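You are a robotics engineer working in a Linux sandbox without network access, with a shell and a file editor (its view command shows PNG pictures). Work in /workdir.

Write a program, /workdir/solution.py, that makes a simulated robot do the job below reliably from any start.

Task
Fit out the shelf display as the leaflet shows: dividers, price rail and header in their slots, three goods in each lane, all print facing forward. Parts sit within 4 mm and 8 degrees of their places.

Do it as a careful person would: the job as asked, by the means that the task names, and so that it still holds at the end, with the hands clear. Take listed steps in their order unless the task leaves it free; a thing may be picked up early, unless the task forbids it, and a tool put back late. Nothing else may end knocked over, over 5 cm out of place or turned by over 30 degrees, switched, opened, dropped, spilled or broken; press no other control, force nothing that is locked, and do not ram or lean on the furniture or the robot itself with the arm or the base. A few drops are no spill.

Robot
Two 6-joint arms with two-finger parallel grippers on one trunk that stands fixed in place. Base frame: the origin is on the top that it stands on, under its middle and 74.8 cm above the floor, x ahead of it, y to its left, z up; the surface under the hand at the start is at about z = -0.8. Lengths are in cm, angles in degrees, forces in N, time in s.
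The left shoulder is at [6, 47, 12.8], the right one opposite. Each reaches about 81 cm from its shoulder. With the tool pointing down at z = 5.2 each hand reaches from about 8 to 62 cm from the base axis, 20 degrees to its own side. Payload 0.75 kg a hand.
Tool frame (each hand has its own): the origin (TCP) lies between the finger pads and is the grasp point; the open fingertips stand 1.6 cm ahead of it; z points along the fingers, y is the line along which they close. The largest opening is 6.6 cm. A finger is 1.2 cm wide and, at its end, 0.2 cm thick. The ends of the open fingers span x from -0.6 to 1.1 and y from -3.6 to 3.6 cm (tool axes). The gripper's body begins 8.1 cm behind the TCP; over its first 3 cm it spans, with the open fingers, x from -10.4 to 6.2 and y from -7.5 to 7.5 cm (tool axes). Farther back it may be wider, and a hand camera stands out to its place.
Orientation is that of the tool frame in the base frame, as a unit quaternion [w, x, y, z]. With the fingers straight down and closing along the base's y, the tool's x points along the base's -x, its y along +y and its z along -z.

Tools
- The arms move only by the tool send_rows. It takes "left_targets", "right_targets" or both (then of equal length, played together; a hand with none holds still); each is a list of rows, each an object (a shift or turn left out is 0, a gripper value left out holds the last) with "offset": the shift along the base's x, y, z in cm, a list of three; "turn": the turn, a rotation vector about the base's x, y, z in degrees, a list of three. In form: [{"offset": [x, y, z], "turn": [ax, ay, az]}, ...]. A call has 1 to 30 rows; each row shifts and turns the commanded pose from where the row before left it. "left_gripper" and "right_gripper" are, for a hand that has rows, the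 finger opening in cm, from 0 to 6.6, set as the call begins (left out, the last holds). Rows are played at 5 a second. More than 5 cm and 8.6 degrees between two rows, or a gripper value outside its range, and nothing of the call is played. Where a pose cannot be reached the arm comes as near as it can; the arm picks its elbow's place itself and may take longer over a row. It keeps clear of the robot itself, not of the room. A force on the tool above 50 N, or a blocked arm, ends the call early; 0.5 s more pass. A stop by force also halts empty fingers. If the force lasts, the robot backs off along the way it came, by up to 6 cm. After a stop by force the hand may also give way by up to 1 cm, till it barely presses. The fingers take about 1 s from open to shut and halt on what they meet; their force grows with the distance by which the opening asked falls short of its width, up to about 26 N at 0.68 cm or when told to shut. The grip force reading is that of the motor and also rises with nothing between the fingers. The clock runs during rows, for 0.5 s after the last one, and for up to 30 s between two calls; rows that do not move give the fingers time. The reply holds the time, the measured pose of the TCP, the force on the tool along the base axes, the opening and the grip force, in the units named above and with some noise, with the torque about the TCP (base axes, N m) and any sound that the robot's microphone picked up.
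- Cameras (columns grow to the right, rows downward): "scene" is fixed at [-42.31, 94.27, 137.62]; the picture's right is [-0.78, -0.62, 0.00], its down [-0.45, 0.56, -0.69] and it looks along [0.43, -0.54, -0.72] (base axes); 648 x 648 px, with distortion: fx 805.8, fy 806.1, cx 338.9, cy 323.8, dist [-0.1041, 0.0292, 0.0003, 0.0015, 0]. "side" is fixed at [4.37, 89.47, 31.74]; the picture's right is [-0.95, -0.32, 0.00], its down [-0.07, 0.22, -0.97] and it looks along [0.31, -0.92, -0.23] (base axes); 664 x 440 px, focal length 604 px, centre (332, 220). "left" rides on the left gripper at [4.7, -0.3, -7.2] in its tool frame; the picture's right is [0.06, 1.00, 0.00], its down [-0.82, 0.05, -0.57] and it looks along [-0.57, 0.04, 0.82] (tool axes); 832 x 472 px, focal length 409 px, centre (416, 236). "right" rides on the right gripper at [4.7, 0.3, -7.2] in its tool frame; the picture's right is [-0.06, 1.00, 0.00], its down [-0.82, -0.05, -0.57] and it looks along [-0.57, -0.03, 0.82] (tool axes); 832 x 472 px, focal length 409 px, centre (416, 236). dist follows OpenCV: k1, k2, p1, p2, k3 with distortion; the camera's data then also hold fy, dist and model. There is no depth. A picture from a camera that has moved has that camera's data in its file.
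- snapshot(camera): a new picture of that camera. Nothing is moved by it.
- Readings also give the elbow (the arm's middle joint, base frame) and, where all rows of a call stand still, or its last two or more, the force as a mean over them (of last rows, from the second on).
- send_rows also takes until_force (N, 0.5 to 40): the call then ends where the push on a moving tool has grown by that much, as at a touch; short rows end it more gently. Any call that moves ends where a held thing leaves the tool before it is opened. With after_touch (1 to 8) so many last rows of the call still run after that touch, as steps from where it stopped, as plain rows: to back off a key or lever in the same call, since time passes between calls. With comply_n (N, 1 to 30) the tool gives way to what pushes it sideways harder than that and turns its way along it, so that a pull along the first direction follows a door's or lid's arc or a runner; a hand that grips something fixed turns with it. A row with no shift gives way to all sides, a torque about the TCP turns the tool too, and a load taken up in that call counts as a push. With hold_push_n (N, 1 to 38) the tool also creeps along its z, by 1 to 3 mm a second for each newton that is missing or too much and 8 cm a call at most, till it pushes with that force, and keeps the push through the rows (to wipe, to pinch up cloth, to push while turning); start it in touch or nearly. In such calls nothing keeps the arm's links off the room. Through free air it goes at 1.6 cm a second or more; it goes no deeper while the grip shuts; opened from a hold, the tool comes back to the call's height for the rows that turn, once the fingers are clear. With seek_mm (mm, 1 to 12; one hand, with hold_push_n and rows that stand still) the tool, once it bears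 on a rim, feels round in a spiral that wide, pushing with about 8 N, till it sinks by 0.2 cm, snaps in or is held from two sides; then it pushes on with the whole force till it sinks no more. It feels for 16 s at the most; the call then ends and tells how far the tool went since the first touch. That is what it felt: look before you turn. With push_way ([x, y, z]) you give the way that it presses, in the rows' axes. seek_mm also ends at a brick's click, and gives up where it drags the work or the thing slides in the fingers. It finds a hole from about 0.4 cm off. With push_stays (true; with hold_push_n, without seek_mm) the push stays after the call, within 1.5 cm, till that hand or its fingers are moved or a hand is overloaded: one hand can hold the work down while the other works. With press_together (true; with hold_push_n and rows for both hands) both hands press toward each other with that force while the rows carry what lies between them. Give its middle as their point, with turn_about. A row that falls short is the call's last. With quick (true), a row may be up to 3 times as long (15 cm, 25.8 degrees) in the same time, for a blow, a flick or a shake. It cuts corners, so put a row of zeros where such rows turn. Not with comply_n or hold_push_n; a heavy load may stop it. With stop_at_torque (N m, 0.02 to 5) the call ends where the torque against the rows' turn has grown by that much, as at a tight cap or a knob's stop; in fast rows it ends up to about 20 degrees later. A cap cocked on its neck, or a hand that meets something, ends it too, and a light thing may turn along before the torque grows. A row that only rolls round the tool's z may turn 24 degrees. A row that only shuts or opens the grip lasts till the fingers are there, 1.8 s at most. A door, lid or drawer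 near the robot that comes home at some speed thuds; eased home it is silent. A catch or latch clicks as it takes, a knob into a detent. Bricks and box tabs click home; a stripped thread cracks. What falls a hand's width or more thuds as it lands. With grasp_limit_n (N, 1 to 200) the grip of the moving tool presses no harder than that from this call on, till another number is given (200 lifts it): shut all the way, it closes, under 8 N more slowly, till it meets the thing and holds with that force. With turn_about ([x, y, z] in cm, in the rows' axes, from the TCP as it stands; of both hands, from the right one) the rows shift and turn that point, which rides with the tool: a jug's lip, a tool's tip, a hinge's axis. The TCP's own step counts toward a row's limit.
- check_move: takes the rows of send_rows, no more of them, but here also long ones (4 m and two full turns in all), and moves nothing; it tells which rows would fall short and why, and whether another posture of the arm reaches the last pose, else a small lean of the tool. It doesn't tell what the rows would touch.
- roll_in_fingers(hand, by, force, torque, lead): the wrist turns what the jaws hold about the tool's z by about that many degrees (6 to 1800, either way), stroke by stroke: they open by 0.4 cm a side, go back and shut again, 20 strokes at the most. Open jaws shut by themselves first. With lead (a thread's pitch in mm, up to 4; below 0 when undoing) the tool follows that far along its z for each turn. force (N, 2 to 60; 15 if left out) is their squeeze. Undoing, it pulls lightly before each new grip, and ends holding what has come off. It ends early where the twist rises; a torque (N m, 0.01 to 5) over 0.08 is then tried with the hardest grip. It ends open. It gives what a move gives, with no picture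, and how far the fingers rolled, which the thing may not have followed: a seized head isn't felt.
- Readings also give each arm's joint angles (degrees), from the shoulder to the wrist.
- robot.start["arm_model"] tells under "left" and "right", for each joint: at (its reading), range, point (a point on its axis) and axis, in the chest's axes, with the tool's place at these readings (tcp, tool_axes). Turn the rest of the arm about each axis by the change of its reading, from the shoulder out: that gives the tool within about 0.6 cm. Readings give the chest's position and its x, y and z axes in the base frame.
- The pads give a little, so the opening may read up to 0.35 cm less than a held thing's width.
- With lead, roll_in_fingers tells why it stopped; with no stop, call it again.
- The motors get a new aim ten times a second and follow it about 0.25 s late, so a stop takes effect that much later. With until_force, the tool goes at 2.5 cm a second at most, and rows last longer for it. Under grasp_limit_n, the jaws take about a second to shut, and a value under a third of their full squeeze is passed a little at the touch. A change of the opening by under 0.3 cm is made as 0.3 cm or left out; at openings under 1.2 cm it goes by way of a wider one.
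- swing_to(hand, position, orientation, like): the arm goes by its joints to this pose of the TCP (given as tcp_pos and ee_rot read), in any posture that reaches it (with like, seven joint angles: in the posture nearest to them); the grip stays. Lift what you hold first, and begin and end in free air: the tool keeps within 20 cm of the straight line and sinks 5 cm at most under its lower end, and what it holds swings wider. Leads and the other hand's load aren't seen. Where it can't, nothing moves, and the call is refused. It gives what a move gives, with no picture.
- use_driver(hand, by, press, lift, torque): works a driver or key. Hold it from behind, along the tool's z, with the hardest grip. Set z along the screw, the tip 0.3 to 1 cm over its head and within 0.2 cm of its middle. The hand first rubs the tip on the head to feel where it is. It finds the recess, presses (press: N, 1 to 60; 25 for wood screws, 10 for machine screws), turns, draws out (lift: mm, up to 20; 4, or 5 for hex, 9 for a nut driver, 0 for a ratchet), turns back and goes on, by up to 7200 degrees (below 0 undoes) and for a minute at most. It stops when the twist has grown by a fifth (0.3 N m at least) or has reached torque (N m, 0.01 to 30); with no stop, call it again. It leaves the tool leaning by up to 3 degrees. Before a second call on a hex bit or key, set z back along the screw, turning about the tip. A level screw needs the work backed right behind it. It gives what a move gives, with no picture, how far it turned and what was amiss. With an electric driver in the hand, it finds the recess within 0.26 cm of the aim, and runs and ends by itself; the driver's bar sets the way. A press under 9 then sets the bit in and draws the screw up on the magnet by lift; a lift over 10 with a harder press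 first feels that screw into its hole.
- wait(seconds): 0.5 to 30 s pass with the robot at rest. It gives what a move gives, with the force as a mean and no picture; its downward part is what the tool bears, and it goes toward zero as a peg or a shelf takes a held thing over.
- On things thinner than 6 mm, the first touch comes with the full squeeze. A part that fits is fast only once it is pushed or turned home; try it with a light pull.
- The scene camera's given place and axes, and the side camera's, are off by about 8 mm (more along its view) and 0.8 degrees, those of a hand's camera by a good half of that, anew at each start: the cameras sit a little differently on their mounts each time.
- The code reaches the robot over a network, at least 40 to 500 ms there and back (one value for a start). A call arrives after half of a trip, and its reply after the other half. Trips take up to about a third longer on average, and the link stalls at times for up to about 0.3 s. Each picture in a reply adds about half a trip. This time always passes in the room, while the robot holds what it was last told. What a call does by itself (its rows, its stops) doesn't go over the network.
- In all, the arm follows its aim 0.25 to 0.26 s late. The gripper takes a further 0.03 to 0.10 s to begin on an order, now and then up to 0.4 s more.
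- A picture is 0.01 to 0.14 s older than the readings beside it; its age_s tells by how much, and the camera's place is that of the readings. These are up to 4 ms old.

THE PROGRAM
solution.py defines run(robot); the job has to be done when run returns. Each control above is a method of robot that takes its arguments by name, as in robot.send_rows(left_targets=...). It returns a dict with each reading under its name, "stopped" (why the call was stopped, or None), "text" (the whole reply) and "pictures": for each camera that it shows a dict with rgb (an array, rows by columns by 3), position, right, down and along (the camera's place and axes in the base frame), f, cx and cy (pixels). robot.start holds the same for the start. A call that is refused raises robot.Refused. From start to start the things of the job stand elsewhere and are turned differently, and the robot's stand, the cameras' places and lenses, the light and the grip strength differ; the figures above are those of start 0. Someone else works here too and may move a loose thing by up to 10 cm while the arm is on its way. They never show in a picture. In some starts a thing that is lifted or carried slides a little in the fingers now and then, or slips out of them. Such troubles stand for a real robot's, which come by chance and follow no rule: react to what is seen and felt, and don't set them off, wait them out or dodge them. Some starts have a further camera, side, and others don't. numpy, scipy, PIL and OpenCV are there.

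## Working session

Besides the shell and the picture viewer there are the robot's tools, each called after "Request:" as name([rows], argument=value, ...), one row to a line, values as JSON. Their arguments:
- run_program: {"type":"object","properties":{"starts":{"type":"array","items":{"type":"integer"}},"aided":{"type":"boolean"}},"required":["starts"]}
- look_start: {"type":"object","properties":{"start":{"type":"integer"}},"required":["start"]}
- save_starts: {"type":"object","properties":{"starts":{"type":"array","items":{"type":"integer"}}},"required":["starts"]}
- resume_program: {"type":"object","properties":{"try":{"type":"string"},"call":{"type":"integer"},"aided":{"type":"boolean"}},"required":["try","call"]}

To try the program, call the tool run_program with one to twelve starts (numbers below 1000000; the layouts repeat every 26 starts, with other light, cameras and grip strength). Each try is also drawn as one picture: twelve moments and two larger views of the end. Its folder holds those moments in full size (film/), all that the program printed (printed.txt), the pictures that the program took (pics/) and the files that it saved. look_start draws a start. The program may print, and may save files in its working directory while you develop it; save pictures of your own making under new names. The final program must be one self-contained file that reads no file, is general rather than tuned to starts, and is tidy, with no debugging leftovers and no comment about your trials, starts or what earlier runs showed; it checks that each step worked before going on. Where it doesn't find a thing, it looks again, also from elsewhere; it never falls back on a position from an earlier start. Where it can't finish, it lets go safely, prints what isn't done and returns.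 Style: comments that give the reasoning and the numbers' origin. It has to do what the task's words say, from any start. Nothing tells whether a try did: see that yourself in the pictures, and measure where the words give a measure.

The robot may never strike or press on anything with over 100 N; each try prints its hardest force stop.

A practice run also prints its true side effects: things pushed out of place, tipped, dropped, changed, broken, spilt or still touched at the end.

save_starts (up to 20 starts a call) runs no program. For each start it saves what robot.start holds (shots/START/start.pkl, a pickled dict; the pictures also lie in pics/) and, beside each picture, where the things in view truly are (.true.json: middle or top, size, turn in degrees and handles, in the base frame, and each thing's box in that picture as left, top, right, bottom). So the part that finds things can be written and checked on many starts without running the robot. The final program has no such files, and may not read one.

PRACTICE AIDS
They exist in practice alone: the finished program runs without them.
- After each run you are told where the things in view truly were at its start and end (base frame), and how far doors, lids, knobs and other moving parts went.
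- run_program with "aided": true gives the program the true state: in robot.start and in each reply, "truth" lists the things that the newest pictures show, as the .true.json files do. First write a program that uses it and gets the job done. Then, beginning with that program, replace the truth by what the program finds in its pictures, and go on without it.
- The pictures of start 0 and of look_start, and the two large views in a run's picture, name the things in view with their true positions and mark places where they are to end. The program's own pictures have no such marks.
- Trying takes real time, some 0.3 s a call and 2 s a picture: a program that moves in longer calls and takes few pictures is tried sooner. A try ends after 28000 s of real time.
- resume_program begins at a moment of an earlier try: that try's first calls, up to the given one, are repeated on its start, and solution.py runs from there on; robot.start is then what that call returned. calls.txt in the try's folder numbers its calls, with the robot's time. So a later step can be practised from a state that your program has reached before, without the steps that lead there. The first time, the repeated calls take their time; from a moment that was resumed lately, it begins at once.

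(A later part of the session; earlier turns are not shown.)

Request:
run_program(starts=[115,117,118,119,120,121,122,123,124,125,126,127])

```text
start 115: the program ran to its end; ended at 1956 s after 839 calls; force stops 0; side effects: none; picture: runs/039_start115/film.png
truly, at the start (base frame, cm): shelf divider middle [19.5, 36.3, 3.4], turned 12.0 degrees; shelf divider middle [20.4, 32.4, 3.4], turned 12.0 degrees; shelf divider middle [21.2, 28.4, 3.4], turned 12.0 degrees; shelf divider middle [22.0, 24.5, 3.4], turned 12.0 degrees; price rail middle [33.1, 33.0, 2.3], turned -78.0 degrees; header board middle [37.8, 34.0, 10.5], turned -78.0 degrees; dish soap bottle middle [34.9, -39.6, 7.0], turned 18.0 degrees; dish soap bottle middle [40.4, -46.0, 7.0], turned -93.0 degrees; dish soap bottle middle [45.3, -25.2, 7.0], turned 33.0 degrees; scouring powder can middle [7.4, -10.9, 5.9], turned 97.0 degrees; scouring powder can middle [24.4, -29.5, 5.9], turned -159.0 degrees; scouring powder can middle [42.7, -13.2, 5.9], turned 38.0 degrees; soap pad box middle [17.8, -3.3, 4.9], turned -151.0 degrees; soap pad box middle [23.2, -19.9, 4.9], turned -97.0 degrees; soap pad box middle [59.9, -28.3, 4.9], turned 124.0 degrees; leaflet middle [56.4, 5.0, 12.8], turned -79.0 degrees
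truly, at the end (base frame, cm): shelf divider middle [30.2, 12.9, 3.4], turned 12.0 degrees; shelf divider middle [31.6, 6.4, 3.4], turned 12.0 degrees; shelf divider middle [32.9, -0.1, 3.4], turned 12.0 degrees; shelf divider middle [34.3, -6.5, 3.4], turned 12.0 degrees; price rail middle [24.2, 1.5, 2.3], turned -78.0 degrees; header board middle [40.3, 4.9, 10.5], turned -78.0 degrees; dish soap bottle middle [30.8, 9.5, 8.6], turned -78.0 degrees; dish soap bottle middle [25.8, 8.8, 8.6], turned -80.0 degrees; dish soap bottle middle [35.9, 10.6, 8.6], turned -78.0 degrees; scouring powder can middle [32.1, 3.2, 7.5], turned -77.0 degrees; scouring powder can middle [37.4, 4.2, 7.5], turned -79.0 degrees; scouring powder can middle [27.2, 2.0, 7.5], turned -78.0 degrees; soap pad box middle [33.6, -3.4, 6.5], turned -78.0 degrees; soap pad box middle [38.7, -2.2, 6.5], turned -78.0 degrees; soap pad box middle [28.7, -4.5, 6.5], turned -78.0 degrees; leaflet middle [56.4, 5.0, 12.8], turned -79.0 degrees
The display is fitted out.

start 117: the program ran to its end; ended at 2739 s after 1081 calls; force stops 0; side effects: none; picture: runs/039_start117/film.png
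truly, at the start (base frame, cm): shelf divider middle [26.8, 33.3, 2.6], turned 2.0 degrees; shelf divider middle [27.0, 29.4, 2.6], turned 2.0 degrees; shelf divider middle [27.1, 25.6, 2.6], turned 2.0 degrees; shelf divider middle [27.3, 21.7, 2.6], turned 2.0 degrees; price rail middle [39.7, 28.0, 1.5], turned -88.0 degrees; header board middle [44.4, 28.2, 9.4], turned -88.0 degrees; dish soap bottle middle [21.8, -12.0, 6.0], turned -123.0 degrees; dish soap bottle middle [55.6, -32.2, 6.0], turned -6.0 degrees; dish soap bottle middle [25.6, -20.1, 6.0], turned 12.0 degrees; scouring powder can middle [30.4, -28.9, 4.9], turned 45.0 degrees; scouring powder can middle [6.4, -23.8, 4.9], turned 134.0 degrees; scouring powder can middle [45.1, -39.7, 4.9], turned -93.0 degrees; soap pad box middle [21.5, -32.5, 4.0], turned -141.0 degrees; soap pad box middle [22.1, -46.5, 4.0], turned -46.0 degrees; soap pad box middle [44.2, -48.2, 4.0], turned 57.0 degrees; leaflet middle [58.6, -3.6, 12.6], turned -90.0 degrees
truly, at the end (base frame, cm): shelf divider middle [33.4, 8.4, 2.6], turned 2.0 degrees; shelf divider middle [33.7, 1.9, 2.6], turned 2.0 degrees; shelf divider middle [33.9, -4.2, 2.6], turned 2.0 degrees; shelf divider middle [34.3, -11.1, 2.6], turned 2.0 degrees; price rail middle [26.0, -1.5, 1.5], turned -88.0 degrees; header board middle [42.3, -0.9, 9.4], turned -88.0 degrees; dish soap bottle middle [38.5, 5.3, 7.5], turned -85.0 degrees; dish soap bottle middle [33.7, 5.2, 7.5], turned -87.0 degrees; dish soap bottle middle [28.6, 4.8, 7.5], turned -89.0 degrees; scouring powder can middle [28.8, -1.6, 6.5], turned -86.0 degrees; scouring powder can middle [33.7, -1.4, 6.5], turned -89.0 degrees; scouring powder can middle [39.0, -1.0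, 6.5], turned -88.0 degrees; soap pad box middle [29.3, -7.9, 5.5], turned -87.0 degrees; soap pad box middle [34.2, -7.5, 5.5], turned -87.0 degrees; soap pad box middle [39.0, -7.2, 5.5], turned -89.0 degrees; leaflet middle [58.6, -3.6, 12.6], turned -90.0 degrees
The display is fitted out.

start 118: the program ran to its end; ended at 1797 s after 757 calls; force stops 0; side effects: none; picture: runs/039_start118/film.png
truly, at the start (base frame, cm): shelf divider middle [30.7, 28.4, 2.9], turned 1.0 degrees; shelf divider middle [30.7, 24.4, 2.9], turned 1.0 degrees; shelf divider middle [30.8, 20.4, 2.9], turned 1.0 degrees; shelf divider middle [30.9, 16.5, 2.9], turned 1.0 degrees; price rail middle [43.4, 22.7, 1.8], turned -89.0 degrees; header board middle [48.1, 22.7, 9.9], turned -89.0 degrees; dish soap bottle middle [45.8, -30.3, 6.5], turned -154.0 degrees; dish soap bottle middle [19.0, -43.8, 6.5], turned 90.0 degrees; dish soap bottle middle [42.9, -50.7, 6.5], turned 13.0 degrees; scouring powder can middle [5.2, -30.2, 5.4], turned -101.0 degrees; scouring powder can middle [34.4, -34.4, 5.4], turned 22.0 degrees; scouring powder can middle [15.5, -18.2, 5.4], turned -161.0 degrees; soap pad box middle [24.6, -8.2, 4.4], turned -6.0 degrees; soap pad box middle [19.5, -29.6, 4.4], turned 2.0 degrees; soap pad box middle [33.1, -46.0, 4.4], turned 136.0 degrees; red price ticket middle [43.9, 79.7, 1.9], turned -89.0 degrees
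truly, at the end (base frame, cm): shelf divider middle [36.7, 3.3, 2.9], turned 1.0 degrees; shelf divider middle [36.9, -9.7, 2.9], turned 1.0 degrees; shelf divider middle [36.9, -16.3, 2.9], turned 1.0 degrees; shelf divider middle [36.7, -3.2, 2.9], turned 1.0 degrees; price rail middle [28.8, -6.6, 1.8], turned -89.0 degrees; header board middle [45.2, -6.3, 9.9], turned -89.0 degrees; dish soap bottle middle [36.7, 0.2, 8.0], turned -88.0 degrees; dish soap bottle middle [31.5, 0.1, 8.0], turned -89.0 degrees; dish soap bottle middle [41.6, 0.1, 8.0], turned -89.0 degrees; scouring powder can middle [31.8, -6.5, 7.0], turned -89.0 degrees; scouring powder can middle [41.8, -6.3, 7.0], turned -89.0 degrees; scouring powder can middle [36.8, -6.5, 7.0], turned -90.0 degrees; soap pad box middle [41.8, -13.0, 6.0], turned -89.0 degrees; soap pad box middle [31.9, -13.2, 6.0], turned -89.0 degrees; soap pad box middle [36.8, -12.9, 6.0], turned -89.0 degrees; leaflet middle [61.9, -9.0, 13.7], turned -89.0 degrees
The display is fitted out.

start 119: the program ran to its end; ended at 2030 s after 812 calls; force stops 0; side effects: none; picture: runs/039_start119/film.png
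truly, at the start (base frame, cm): shelf divider middle [23.8, 36.7, 2.9], turned 9.0 degrees; shelf divider middle [24.5, 32.5, 2.9], turned 9.0 degrees; shelf divider middle [25.1, 28.2, 2.9], turned 9.0 degrees; shelf divider middle [25.8, 24.0, 2.9], turned 9.0 degrees; price rail middle [37.1, 32.3, 1.7], turned -81.0 degrees; header board middle [42.2, 33.0, 10.5], turned -81.0 degrees; dish soap bottle middle [44.4, -16.6, 6.7], turned 12.0 degrees; dish soap bottle middle [9.9, -32.2, 6.7], turned 37.0 degrees; dish soap bottle middle [12.9, -5.8, 6.7], turned 171.0 degrees; scouring powder can middle [50.9, -31.9, 5.5], turned 166.0 degrees; scouring powder can middle [37.3, -43.7, 5.5], turned -138.0 degrees; scouring powder can middle [35.9, -18.8, 5.5], turned -64.0 degrees; soap pad box middle [36.1, -29.7, 4.5], turned -93.0 degrees; soap pad box middle [57.5, -42.8, 4.5], turned -164.0 degrees; soap pad box middle [14.9, -16.8, 4.5], turned 131.0 degrees; leaflet middle [58.3, 2.0, 12.0], turned -82.0 degrees
truly, at the end (base frame, cm): shelf divider middle [33.1, 13.0, 2.9], turned 9.0 degrees; shelf divider middle [34.1, 6.0, 2.9], turned 9.0 degrees; shelf divider middle [35.2, -1.0, 2.9], turned 9.0 degrees; shelf divider middle [36.4, -7.9, 2.9], turned 9.0 degrees; price rail middle [26.1, 1.3, 1.7], turned -81.0 degrees; header board middle [43.7, 3.9, 10.5], turned -81.0 degrees; dish soap bottle middle [33.7, 9.6, 8.4], turned -83.0 degrees; dish soap bottle middle [28.1, 8.7, 8.4], turned -82.0 degrees; dish soap bottle middle [39.2, 10.4, 8.4], turned -82.0 degrees; scouring powder can middle [34.8, 2.7, 7.3], turned -81.0 degrees; scouring powder can middle [29.2, 1.8, 7.3], turned -81.0 degrees; scouring powder can middle [40.1, 3.3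, 7.3], turned -81.0 degrees; soap pad box middle [41.2, -3.5, 6.2], turned -81.0 degrees; soap pad box middle [35.7, -4.5, 6.2], turned -82.0 degrees; soap pad box middle [30.4, -5.2, 6.2], turned -81.0 degrees
The display is fitted out.

start 120: the program ran to its end; ended at 2374 s after 928 calls; force stops 0; side effects: none; picture: runs/039_start120/film.png
truly, at the start (base frame, cm): shelf divider middle [23.1, 36.3, 2.8], turned 10.0 degrees; shelf divider middle [23.7, 32.5, 2.8], turned 10.0 degrees; shelf divider middle [24.4, 28.7, 2.8], turned 10.0 degrees; shelf divider middle [25.1, 24.9, 2.8], turned 10.0 degrees; price rail middle [36.6, 32.8, 1.7], turned -80.0 degrees; header board middle [41.1, 33.6, 9.6], turned -80.0 degrees; dish soap bottle middle [16.8, 2.8, 6.2], turned -61.0 degrees; dish soap bottle middle [13.2, -10.6, 6.2], turned -2.0 degrees; dish soap bottle middle [42.3, -13.7, 6.2], turned 94.0 degrees; scouring powder can middle [20.9, -39.8, 5.2], turned 144.0 degrees; scouring powder can middle [38.7, -35.9, 5.2], turned 150.0 degrees; scouring powder can middle [60.5, -25.9, 5.2], turned -25.0 degrees; soap pad box middle [31.2, -18.3, 4.2], turned -64.0 degrees; soap pad box middle [45.3, -20.7, 4.2], turned 98.0 degrees; soap pad box middle [21.3, -7.4, 4.2], turned -30.0 degrees; leaflet middle [59.8, 4.5, 13.7], turned -80.0 degrees
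truly, at the end (base frame, cm): shelf divider middle [33.0, 12.4, 2.8], turned 10.0 degrees; shelf divider middle [36.4, -6.4, 2.8], turned 10.0 degrees; shelf divider middle [34.1, 6.1, 2.8], turned 10.0 degrees; shelf divider middle [35.2, -0.2, 2.8], turned 10.0 degrees; price rail middle [26.9, 1.7, 1.7], turned -80.0 degrees; header board middle [43.0, 4.5, 9.6], turned -80.0 degrees; dish soap bottle middle [38.4, 10.0, 7.8], turned -80.0 degrees; dish soap bottle middle [33.5, 9.1, 7.8], turned -80.0 degrees; dish soap bottle middle [28.5, 8.3, 7.8], turned -79.0 degrees; scouring powder can middle [34.8, 3.1, 6.7], turned -79.0 degrees; scouring powder can middle [39.6, 3.8, 6.7], turned -80.0 degrees; scouring powder can middle [29.7, 2.3, 6.7], turned -81.0 degrees; soap pad box middle [35.9, -3.3, 5.8], turned -79.0 degrees; soap pad box middle [31.1, -4.2, 5.8], turned -83.0 degrees; soap pad box middle [40.8, -2.5, 5.8], turned -80.0 degrees
The display is fitted out.

start 121: the program ran to its end; ended at 2472 s after 816 calls; force stops 0; side effects: none; picture: runs/039_start121/film.png
truly, at the start (base frame, cm): shelf divider middle [34.6, 23.2, 3.2], turned -13.0 degrees; shelf divider middle [33.7, 19.5, 3.2], turned -13.0 degrees; shelf divider middle [32.9, 15.7, 3.2], turned -13.0 degrees; shelf divider middle [32.0, 12.0, 3.2], turned -13.0 degrees; price rail middle [45.7, 14.7, 2.2], turned -103.0 degrees; header board middle [50.2, 13.7, 10.0], turned -103.0 degrees; dish soap bottle middle [17.5, -14.2, 6.7], turned 96.0 degrees; dish soap bottle middle [27.1, -32.8, 6.7], turned -134.0 degrees; dish soap bottle middle [-2.1, -18.2, 6.7], turned -157.0 degrees; scouring powder can middle [17.9, -22.4, 5.6], turned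 163.0 degrees; scouring powder can middle [12.3, -58.4, 5.6], turned 130.0 degrees; scouring powder can middle [-4.6, -28.3, 5.6], turned 60.0 degrees; soap pad box middle [20.3, 0.2, 4.6], turned 67.0 degrees; soap pad box middle [47.0, -41.2, 4.6], turned -75.0 degrees; soap pad box middle [38.5, -58.3, 4.6], turned 85.0 degrees; leaflet middle [57.5, -16.2, 13.0], turned -103.0 degrees
truly, at the end (base frame, cm): shelf divider middle [34.6, 23.2, 3.2], turned -13.0 degrees; shelf divider middle [36.8, -13.6, 3.0], turned -6.0 degrees; shelf divider middle [32.9, 15.7, 3.2], turned -13.0 degrees; shelf divider middle [30.0, -21.1, 3.2], turned -13.0 degrees; price rail middle [45.7, 14.7, 2.2], turned -103.0 degrees; header board middle [50.2, 13.7, 10.0], turned -103.0 degrees; dish soap bottle middle [17.5, -14.2, 6.7], turned 96.0 degrees; dish soap bottle middle [27.1, -32.8, 6.7], turned -134.0 degrees; dish soap bottle middle [-2.1, -18.2, 6.7], turned -157.0 degrees; scouring powder can middle [17.9, -22.4, 5.6], turned 163.0 degrees; scouring powder can middle [12.3, -58.4, 5.6], turned 130.0 degrees; scouring powder can middle [-4.6, -28.3, 5.6], turned 60.0 degrees; soap pad box middle [20.3, 0.2, 4.6], turned 67.0 degrees; soap pad box middle [47.0, -41.2, 4.6], turned -75.0 degrees; soap pad box middle [38.5, -58.3, 4.6], turned 85.0 degrees; leaflet middle [57.5, -16.2, 13.0], turned -103.0 degrees
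Stopped, as a divider is not found. Not in place: 3 x divider, 1 x price rail, 3 x box, 3 x bottle, 3 x can, 1 x header

start 122: the program ran to its end; ended at 1841 s after 804 calls; force stops 0; side effects: none; picture: runs/039_start122/film.png
truly, at the start (base frame, cm): shelf divider middle [26.7, 36.0, 3.3], turned 8.0 degrees; shelf divider middle [27.2, 32.2, 3.3], turned 8.0 degrees; shelf divider middle [27.7, 28.5, 3.3], turned 8.0 degrees; shelf divider middle [28.3, 24.7, 3.3], turned 8.0 degrees; price rail middle [40.0, 32.2, 2.3], turned -82.0 degrees; header board middle [44.6, 32.8, 10.1], turned -82.0 degrees; dish soap bottle middle [35.4, -47.8, 6.7], turned 124.0 degrees; dish soap bottle middle [37.1, -29.1, 6.7], turned 165.0 degrees; dish soap bottle middle [22.8, 5.2, 6.7], turned 18.0 degrees; scouring powder can middle [35.2, -21.8, 5.7], turned -167.0 degrees; scouring powder can middle [44.4, -16.3, 5.7], turned -137.0 degrees; scouring powder can middle [25.0, -11.2, 5.7], turned 31.0 degrees; soap pad box middle [13.7, -3.6, 4.7], turned 116.0 degrees; soap pad box middle [11.0, -15.2, 4.7], turned -103.0 degrees; soap pad box middle [43.0, -39.3, 4.7], turned 91.0 degrees; leaflet middle [60.1, -1.9, 13.9], turned -83.0 degrees
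truly, at the end (base frame, cm): shelf divider middle [35.7, 11.8, 3.3], turned 8.0 degrees; shelf divider middle [36.6, 5.5, 3.3], turned 8.0 degrees; shelf divider middle [37.5, -0.6, 3.3], turned 8.0 degrees; shelf divider middle [38.4, -6.9, 3.3], turned 8.0 degrees; price rail middle [29.4, 1.3, 2.3], turned -82.0 degrees; header board middle [45.1, 3.5, 10.1], turned -82.0 degrees; dish soap bottle middle [36.2, 8.8, 8.2], turned -81.0 degrees; dish soap bottle middle [31.3, 8.1, 8.2], turned -81.0 degrees; dish soap bottle middle [41.0, 9.4, 8.2], turned -81.0 degrees; scouring powder can middle [32.1, 1.8, 7.2], turned -81.0 degrees; scouring powder can middle [37.0, 2.5, 7.2], turned -82.0 degrees; scouring powder can middle [41.9, 3.3, 7.2], turned -82.0 degrees; soap pad box middle [33.1, -4.5, 6.2], turned -83.0 degrees; soap pad box middle [42.8, -3.1, 6.2], turned -82.0 degrees; soap pad box middle [37.8, -3.8, 6.2], turned -82.0 degrees; leaflet middle [60.1, -1.9, 13.9], turned -83.0 degrees
The display is fitted out.

start 123: the program ran to its end; ended at 1967 s after 777 calls; force stops 0; side effects: none; picture: runs/039_start123/film.png
truly, at the start (base frame, cm): shelf divider middle [28.1, 33.6, 3.1], turned 3.0 degrees; shelf divider middle [28.3, 29.5, 3.1], turned 3.0 degrees; shelf divider middle [28.6, 25.3, 3.1], turned 3.0 degrees; shelf divider middle [28.8, 21.2, 3.1], turned 3.0 degrees; price rail middle [40.9, 28.1, 2.0], turned -87.0 degrees; header board middle [45.9, 28.4, 10.5], turned -87.0 degrees; dish soap bottle middle [22.7, -30.9, 6.8], turned -127.0 degrees; dish soap bottle middle [21.7, -20.9, 6.8], turned 136.0 degrees; dish soap bottle middle [17.2, 2.0, 6.8], turned -127.0 degrees; scouring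 powder can middle [44.1, -23.1, 5.7], turned 87.0 degrees; scouring powder can middle [43.8, -32.0, 5.7], turned -131.0 degrees; scouring powder can middle [23.2, -12.5, 5.7], turned 117.0 degrees; soap pad box middle [23.6, -41.7, 4.6], turned 87.0 degrees; soap pad box middle [57.3, -30.8, 4.6], turned -3.0 degrees; soap pad box middle [37.4, -47.7, 4.6], turned -18.0 degrees; leaflet middle [59.1, -3.5, 11.7], turned -84.0 degrees
truly, at the end (base frame, cm): shelf divider middle [35.1, 9.0, 3.1], turned 3.0 degrees; shelf divider middle [35.4, 2.1, 3.1], turned 3.0 degrees; shelf divider middle [36.2, -11.5, 3.1], turned 3.0 degrees; shelf divider middle [35.8, -4.7, 3.1], turned 3.0 degrees; price rail middle [27.2, -1.7, 2.0], turned -87.0 degrees; header board middle [44.7, -0.8, 10.5], turned -87.0 degrees; dish soap bottle middle [29.9, 5.2, 8.5], turned -88.0 degrees; dish soap bottle middle [35.4, 5.5, 8.5], turned -89.0 degrees; dish soap bottle middle [40.6, 6.0, 8.5], turned -90.0 degrees; scouring powder can middle [30.2, -1.6, 7.4], turned -87.0 degrees; scouring powder can middle [41.0, -1.0, 7.4], turned -86.0 degrees; scouring powder can middle [35.6, -1.5, 7.4], turned -87.0 degrees; soap pad box middle [36.0, -8.2, 6.3], turned -87.0 degrees; soap pad box middle [30.6, -8.4, 6.3], turned -87.0 degrees; soap pad box middle [41.2, -7.8, 6.3], turned -87.0 degrees; leaflet middle [59.1, -3.5, 11.7], turned -84.0 degrees
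The display is fitted out.

start 124: the program ran to its end; ended at 1897 s after 819 calls; force stops 0; side effects: none; picture: runs/039_start124/film.png
truly, at the start (base frame, cm): shelf divider middle [26.3, 29.8, 2.7], turned -3.0 degrees; shelf divider middle [26.1, 26.0, 2.7], turned -3.0 degrees; shelf divider middle [26.0, 22.2, 2.7], turned -3.0 degrees; shelf divider middle [25.8, 18.3, 2.7], turned -3.0 degrees; price rail middle [38.8, 23.4, 1.7], turned -93.0 degrees; header board middle [43.3, 23.2, 9.4], turned -93.0 degrees; dish soap bottle middle [46.6, -52.8, 6.1], turned 104.0 degrees; dish soap bottle middle [15.2, -31.8, 6.1], turned -54.0 degrees; dish soap bottle middle [37.0, -32.6, 6.1], turned -136.0 degrees; scouring powder can middle [15.5, -11.2, 5.1], turned -115.0 degrees; scouring powder can middle [20.0, -23.6, 5.1], turned 52.0 degrees; scouring powder can middle [46.2, -42.9, 5.1], turned 43.0 degrees; soap pad box middle [38.0, -20.2, 4.1], turned -9.0 degrees; soap pad box middle [30.5, -20.4, 4.1], turned 2.0 degrees; soap pad box middle [26.8, -37.2, 4.1], turned -124.0 degrees; leaflet middle [54.3, -13.2, 13.2], turned -91.0 degrees
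truly, at the end (base frame, cm): shelf divider middle [30.6, 4.2, 2.7], turned -3.0 degrees; shelf divider middle [30.3, -2.1, 2.7], turned -3.0 degrees; shelf divider middle [30.0, -8.3, 2.7], turned -3.0 degrees; shelf divider middle [29.7, -14.6, 2.7], turned -3.0 degrees; price rail middle [22.4, -4.8, 1.7], turned -93.0 degrees; header board middle [38.2, -5.6, 9.4], turned -93.0 degrees; dish soap bottle middle [30.5, 1.2, 7.6], turned -93.0 degrees; dish soap bottle middle [25.6, 1.5, 7.6], turned -92.0 degrees; dish soap bottle middle [35.4, 0.7, 7.6], turned -93.0 degrees; scouring powder can middle [35.1, -5.5, 6.6], turned -94.0 degrees; scouring powder can middle [25.2, -4.8, 6.6], turned -93.0 degrees; scouring powder can middle [30.2, -5.2, 6.6], turned -92.0 degrees; soap pad box middle [34.6, -11.7, 5.6], turned -93.0 degrees; soap pad box middle [29.8, -11.6, 5.6], turned -93.0 degrees; soap pad box middle [25.0, -11.2, 5.6], turned -92.0 degrees; leaflet middle [54.3, -13.2, 13.2], turned -91.0 degrees
The display is fitted out.

start 125: the program ran to its end; ended at 2127 s after 777 calls; force stops 0; side effects: none; picture: runs/039_start125/film.png
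truly, at the start (base frame, cm): shelf divider middle [34.9, 29.9, 3.0], turned -5.0 degrees; shelf divider middle [34.6, 25.7, 3.0], turned -5.0 degrees; shelf divider middle [34.3, 21.6, 3.0], turned -5.0 degrees; shelf divider middle [33.9, 17.5, 3.0], turned -5.0 degrees; price rail middle [46.9, 22.7, 1.9], turned -95.0 degrees; header board middle [51.9, 22.3, 10.4], turned -95.0 degrees; dish soap bottle middle [28.8, -55.1, 6.7], turned -174.0 degrees; dish soap bottle middle [29.2, -23.0, 6.7], turned -1.0 degrees; dish soap bottle middle [46.2, -27.8, 6.7], turned 39.0 degrees; scouring powder can middle [22.0, 5.4, 5.6], turned -108.0 degrees; scouring powder can middle [25.1, -36.5, 5.6], turned 83.0 degrees; scouring powder can middle [34.6, -32.5, 5.6], turned -80.0 degrees; soap pad box middle [18.3, -15.8, 4.5], turned -108.0 degrees; soap pad box middle [61.5, -35.7, 4.5], turned 63.0 degrees; soap pad box middle [46.9, -43.3, 4.5], turned -77.0 degrees; leaflet middle [63.5, -2.6, 12.6], turned -96.0 degrees
truly, at the end (base frame, cm): shelf divider middle [38.5, 4.6, 3.0], turned -5.0 degrees; shelf divider middle [37.4, -9.1, 3.0], turned -5.0 degrees; shelf divider middle [36.8, -16.0, 3.0], turned -5.0 degrees; shelf divider middle [37.9, -2.3, 3.0], turned -4.0 degrees; price rail middle [29.3, -5.0, 1.9], turned -95.0 degrees; header board middle [46.4, -6.4, 10.4], turned -95.0 degrees; dish soap bottle middle [32.7, 1.7, 8.4], turned -93.0 degrees; dish soap bottle middle [43.4, 0.8, 8.4], turned -94.0 degrees; dish soap bottle middle [38.1, 1.2, 8.4], turned -94.0 degrees; scouring powder can middle [32.4, -5.2, 7.2], turned -95.0 degrees; scouring powder can middle [37.4, -5.7, 7.2], turned -94.0 degrees; scouring powder can middle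 [42.9, -6.2, 7.2], turned -95.0 degrees; soap pad box middle [37.0, -12.6, 6.2], turned -94.0 degrees; soap pad box middle [31.8, -12.0, 6.2], turned -95.0 degrees; soap pad box middle [42.4, -12.9, 6.2], turned -94.0 degrees; leaflet middle [63.5, -2.6, 12.6], turned -96.0 degrees
The display is fitted out.

start 126: the program ran to its end; ended at 1791 s after 807 calls; force stops 0; side effects: none; picture: runs/039_start126/film.png
truly, at the start (base frame, cm): shelf divider middle [35.9, 23.3, 2.9], turned -7.0 degrees; shelf divider middle [35.4, 19.6, 2.9], turned -7.0 degrees; shelf divider middle [35.0, 15.9, 2.9], turned -7.0 degrees; shelf divider middle [34.6, 12.1, 2.9], turned -7.0 degrees; price rail middle [47.9, 16.2, 1.9], turned -97.0 degrees; header board middle [52.4, 15.7, 9.5], turned -97.0 degrees; dish soap bottle middle [42.0, -45.6, 6.2], turned -4.0 degrees; dish soap bottle middle [36.2, -37.9, 6.2], turned -147.0 degrees; dish soap bottle middle [21.3, -49.4, 6.2], turned 172.0 degrees; scouring powder can middle [21.8, -17.4, 5.2], turned -121.0 degrees; scouring powder can middle [14.4, -11.4, 5.2], turned 21.0 degrees; scouring powder can middle [55.2, -48.5, 5.2], turned 128.0 degrees; soap pad box middle [27.5, -31.6, 4.3], turned -44.0 degrees; soap pad box middle [13.3, -31.1, 4.3], turned -76.0 degrees; soap pad box middle [43.5, -30.0, 4.3], turned -24.0 degrees; lint sheet pack middle [40.9, 73.8, 6.5], turned -104.0 degrees
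truly, at the end (base frame, cm): shelf divider middle [38.4, -2.6, 2.9], turned -7.0 degrees; shelf divider middle [36.2, -20.9, 2.9], turned -7.0 degrees; shelf divider middle [37.7, -8.6, 2.9], turned -7.0 degrees; shelf divider middle [37.0, -14.8, 2.9], turned -7.0 degrees; price rail middle [29.8, -10.8, 1.9], turned -97.0 degrees; header board middle [45.4, -12.7, 9.5], turned -97.0 degrees; dish soap bottle middle [33.4, -5.0, 7.7], turned -96.0 degrees; dish soap bottle middle [42.8, -6.1, 7.7], turned -95.0 degrees; dish soap bottle middle [38.0, -5.5, 7.7], turned -96.0 degrees; scouring powder can middle [42.0, -12.2, 6.7], turned -97.0 degrees; scouring powder can middle [37.4, -11.6, 6.7], turned -97.0 degrees; scouring powder can middle [32.7, -11.1, 6.7], turned -97.0 degrees; soap pad box middle [36.6, -17.9, 5.8], turned -98.0 degrees; soap pad box middle [32.0, -17.2, 5.8], turned -97.0 degrees; soap pad box middle [41.3, -18.5, 5.8], turned -97.0 degrees; leaflet middle [61.8, -17.7, 13.3], turned -97.0 degrees
The display is fitted out.

start 127: the program ran to its end; ended at 2041 s after 876 calls; force stops 0; side effects: none; picture: runs/039_start127/film.png
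truly, at the start (base frame, cm): shelf divider middle [31.0, 36.4, 2.4], turned 3.0 degrees; shelf divider middle [31.3, 32.7, 2.4], turned 3.0 degrees; shelf divider middle [31.5, 29.0, 2.4], turned 3.0 degrees; shelf divider middle [31.7, 25.3, 2.4], turned 3.0 degrees; price rail middle [44.1, 31.6, 1.4], turned -87.0 degrees; header board middle [48.6, 31.9, 8.9], turned -87.0 degrees; dish soap bottle middle [24.7, -44.9, 5.7], turned -74.0 degrees; dish soap bottle middle [9.6, -9.6, 5.7], turned -128.0 degrees; dish soap bottle middle [42.5, -35.7, 5.7], turned 44.0 degrees; scouring powder can middle [21.4, -8.8, 4.7], turned 115.0 degrees; scouring powder can middle [59.7, -32.4, 4.7], turned 157.0 degrees; scouring powder can middle [42.8, -23.7, 4.7], turned 121.0 degrees; soap pad box middle [21.5, 9.0, 3.8], turned -174.0 degrees; soap pad box middle [34.0, -15.2, 3.8], turned 61.0 degrees; soap pad box middle [30.8, -33.6, 3.8], turned 68.0 degrees; leaflet middle [62.5, -1.6, 11.9], turned -84.0 degrees
truly, at the end (base frame, cm): shelf divider middle [38.1, 11.4, 2.4], turned 3.0 degrees; shelf divider middle [38.4, 5.3, 2.4], turned 3.0 degrees; shelf divider middle [38.8, -0.8, 2.4], turned 4.0 degrees; shelf divider middle [39.1, -6.8, 2.4], turned 3.0 degrees; price rail middle [31.1, 1.9, 1.4], turned -87.0 degrees; header board middle [46.4, 2.7, 8.9], turned -87.0 degrees; dish soap bottle middle [33.5, 8.0, 7.2], turned -87.0 degrees; dish soap bottle middle [43.1, 8.6, 7.2], turned -87.0 degrees; dish soap bottle middle [38.2, 8.3, 7.2], turned -86.0 degrees; scouring powder can middle [38.5, 2.4, 6.2], turned -86.0 degrees; scouring powder can middle [34.0, 2.0, 6.2], turned -87.0 degrees; scouring powder can middle [43.4, 2.5, 6.2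], turned -86.0 degrees; soap pad box middle [34.2, -4.1, 5.2], turned -87.0 degrees; soap pad box middle [39.1, -3.8, 5.2], turned -87.0 degrees; soap pad box middle [43.7, -3.6, 5.2], turned -86.0 degrees
The display is fitted out.
```

```bash
cd /workdir/dev; python3 ju.py <<'E'
115 30.2 12.9 3.4 12; 31.6 6.4 3.4 12; 32.9 -0.1 3.4 12; 34.3 -6.5 3.4 12; 24.2 1.5 2.3 -78; 40.3 4.9 10.5 -78; 30.8 9.5 8.6 -78; 25.8 8.8 8.6 -80; 35.9 10.6 8.6 -78; 32.1 3.2 7.5 -77; 37.4 4.2 7.5 -79; 27.2 2.0 7.5 -78; 33.6 -3.4 6.5 -78; 38.7 -2.2 6.5 -78; 28.7 -4.5 6.5 -78
117 33.4 8.4 2.6 2; 33.7 1.9 2.6 2; 33.9 -4.2 2.6 2; 34.3 -11.1 2.6 2; 26.0 -1.5 1.5 -88; 42.3 -0.9 9.4 -88; 38.5 5.3 7.5 -85; 33.7 5.2 7.5 -87; 28.6 4.8 7.5 -89; 28.8 -1.6 6.5 -86; 33.7 -1.4 6.5 -89; 39.0 -1.0 6.5 -88; 29.3 -7.9 5.5 -87; 34.2 -7.5 5.5 -87; 39.0 -7.2 5.5 -89
118 36.7 3.3 2.9 1; 36.9 -9.7 2.9 1; 36.9 -16.3 2.9 1; 36.7 -3.2 2.9 1; 28.8 -6.6 1.8 -89; 45.2 -6.3 9.9 -89; 36.7 0.2 8.0 -88; 31.5 0.1 8.0 -89; 41.6 0.1 8.0 -89; 31.8 -6.5 7.0 -89; 41.8 -6.3 7.0 -89; 36.8 -6.5 7.0 -90; 41.8 -13.0 6.0 -89; 31.9 -13.2 6.0 -89; 36.8 -12.9 6.0 -89
119 33.1 13.0 2.9 9; 34.1 6.0 2.9 9; 35.2 -1.0 2.9 9; 36.4 -7.9 2.9 9; 26.1 1.3 1.7 -81; 43.7 3.9 10.5 -81; 33.7 9.6 8.4 -83; 28.1 8.7 8.4 -82; 39.2 10.4 8.4 -82; 34.8 2.7 7.3 -81; 29.2 1.8 7.3 -81; 40.1 3.3 7.3 -81; 41.2 -3.5 6.2 -81; 35.7 -4.5 6.2 -82; 30.4 -5.2 6.2 -81
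120 33.0 12.4 2.8 10; 36.4 -6.4 2.8 10; 34.1 6.1 2.8 10; 35.2 -0.2 2.8 10; 26.9 1.7 1.7 -80; 43.0 4.5 9.6 -80; 38.4 10.0 7.8 -80; 33.5 9.1 7.8 -80; 28.5 8.3 7.8 -79; 34.8 3.1 6.7 -79; 39.6 3.8 6.7 -80; 29.7 2.3 6.7 -81; 35.9 -3.3 5.8 -79; 31.1 -4.2 5.8 -83; 40.8 -2.5 5.8 -80
122 35.7 11.8 3.3 8; 36.6 5.5 3.3 8; 37.5 -0.6 3.3 8; 38.4 -6.9 3.3 8; 29.4 1.3 2.3 -82; 45.1 3.5 10.1 -82; 36.2 8.8 8.2 -81; 31.3 8.1 8.2 -81; 41.0 9.4 8.2 -81; 32.1 1.8 7.2 -81; 37.0 2.5 7.2 -82; 41.9 3.3 7.2 -82; 33.1 -4.5 6.2 -83; 42.8 -3.1 6.2 -82; 37.8 -3.8 6.2 -82
123 35.1 9.0 3.1 3; 35.4 2.1 3.1 3; 36.2 -11.5 3.1 3; 35.8 -4.7 3.1 3; 27.2 -1.7 2.0 -87; 44.7 -0.8 10.5 -87; 29.9 5.2 8.5 -88; 35.4 5.5 8.5 -89; 40.6 6.0 8.5 -90; 30.2 -1.6 7.4 -87; 41.0 -1.0 7.4 -86; 35.6 -1.5 7.4 -87; 36.0 -8.2 6.3 -87; 30.6 -8.4 6.3 -87; 41.2 -7.8 6.3 -87
124 30.6 4.2 2.7 -3; 30.3 -2.1 2.7 -3; 30.0 -8.3 2.7 -3; 29.7 -14.6 2.7 -3; 22.4 -4.8 1.7 -93; 38.2 -5.6 9.4 -93; 30.5 1.2 7.6 -93; 25.6 1.5 7.6 -92; 35.4 0.7 7.6 -93; 35.1 -5.5 6.6 -94; 25.2 -4.8 6.6 -93; 30.2 -5.2 6.6 -92; 34.6 -11.7 5.6 -93; 29.8 -11.6 5.6 -93; 25.0 -11.2 5.6 -92
125 38.5 4.6 3.0 -5; 37.4 -9.1 3.0 -5; 36.8 -16.0 3.0 -5; 37.9 -2.3 3.0 -4; 29.3 -5.0 1.9 -95; 46.4 -6.4 10.4 -95; 32.7 1.7 8.4 -93; 43.4 0.8 8.4 -94; 38.1 1.2 8.4 -94; 32.4 -5.2 7.2 -95; 37.4 -5.7 7.2 -94; 42.9 -6.2 7.2 -95; 37.0 -12.6 6.2 -94; 31.8 -12.0 6.2 -95; 42.4 -12.9 6.2 -94
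126 38.4 -2.6 2.9 -7; 36.2 -20.9 2.9 -7; 37.7 -8.6 2.9 -7; 37.0 -14.8 2.9 -7; 29.8 -10.8 1.9 -97; 45.4 -12.7 9.5 -97; 33.4 -5.0 7.7 -96; 42.8 -6.1 7.7 -95; 38.0 -5.5 7.7 -96; 42.0 -12.2 6.7 -97; 37.4 -11.6 6.7 -97; 32.7 -11.1 6.7 -97; 36.6 -17.9 5.8 -98; 32.0 -17.2 5.8 -97; 41.3 -18.5 5.8 -97
127 38.1 11.4 2.4 3; 38.4 5.3 2.4 3; 38.8 -0.8 2.4 4; 39.1 -6.8 2.4 3; 31.1 1.9 1.4 -87; 46.4 2.7 8.9 -87; 33.5 8.0 7.2 -87; 43.1 8.6 7.2 -87; 38.2 8.3 7.2 -86; 38.5 2.4 6.2 -86; 34.0 2.0 6.2 -87; 43.4 2.5 6.2 -86; 34.2 -4.1 5.2 -87; 39.1 -3.8 5.2 -87; 43.7 -3.6 5.2 -86
E
cd ../runs; for d in 039_*; do echo $d $(grep wait $d/calls.txt | awk '{print $1"@"$2}'); done
```

```text
115 scale 1.003 places 9 panels 2.8 mm goods [1.6 2.1 1.  1.4 1.3 1.1 0.9 0.9 2. ] dz 0.4@0 turn 2@7
117 scale 0.985 places 9 panels 3.9 mm goods [1.5 1.4 1.6 0.4 1.8 1.3 2.4 3.2 4.4] dz 1.1@0 turn 2@6
118 scale 0.989 places 9 panels 0.6 mm goods [1.4 1.8 1.8 0.8 1.2 0.3 1.9 1.5 1.3] dz 1.0@4 turn 1@6
119 scale 1.070 places 9 panels 1.3 mm goods [1.1 1.  1.6 2.  1.  0.6 1.3 0.7 1.1] dz 0.6@4 turn 2@6
120 scale 0.967 places 9 panels 2.4 mm goods [1.6 1.9 1.9 1.6 0.9 2.  1.  1.9 1.5] dz 0.5@4 turn 3@13
122 scale 0.954 places 9 panels 1.0 mm goods [1.5 1.4 0.5 1.3 1.  1.8 0.1 0.2 1.5] dz 0.8@5 turn 1@12
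123 scale 1.039 places 9 panels 2.6 mm goods [1.  1.6 1.4 1.2 0.6 2.3 0.9 0.7 1.1] dz 0.5@0 turn 3@8
124 scale 0.951 places 9 panels 0.5 mm goods [1.4 1.9 1.6 1.1 1.7 0.6 1.  1.4 0.5] dz 0.5@9 turn 1@9
125 scale 1.039 places 9 panels 0.6 mm goods [2.3 1.5 1.2 0.9 2.5 1.  1.1 1.  0.6] dz 0.4@5 turn 2@6
126 scale 0.935 places 9 panels 1.9 mm goods [0.9 0.8 1.2 1.3 1.5 1.4 0.5 1.9 0.9] dz 0.3@12 turn 2@7
127 scale 0.922 places 9 panels 0.6 mm goods [1.  1.2 0.8 1.5 1.4 1.  0.5 1.8 0.9] dz 0.6@12 turn 1@2
039_start115
039_start117 638@1604.2 692@1750.3 806@2051.8 811@2065.1 865@2194.8
039_start118 578@1356.1
039_start119
039_start120
039_start121 130@377.7 161@461.7 198@582.2 229@673.8 264@792.5 298@897.3 334@1009.5 363@1095.2 395@1190.0 428@1289.3 461@1382.1 492@1470.7 525@1575.8 559@1679.7 589@1769.0 620@1859.6 652@1956.8 683@2049.7 712@2139.2 744@2232.0 777@2332.8 811@2447.3
039_start122
039_start123
039_start124
039_start125
039_start126 388@859.0 494@1087.0
039_start127 654@1536.9
```

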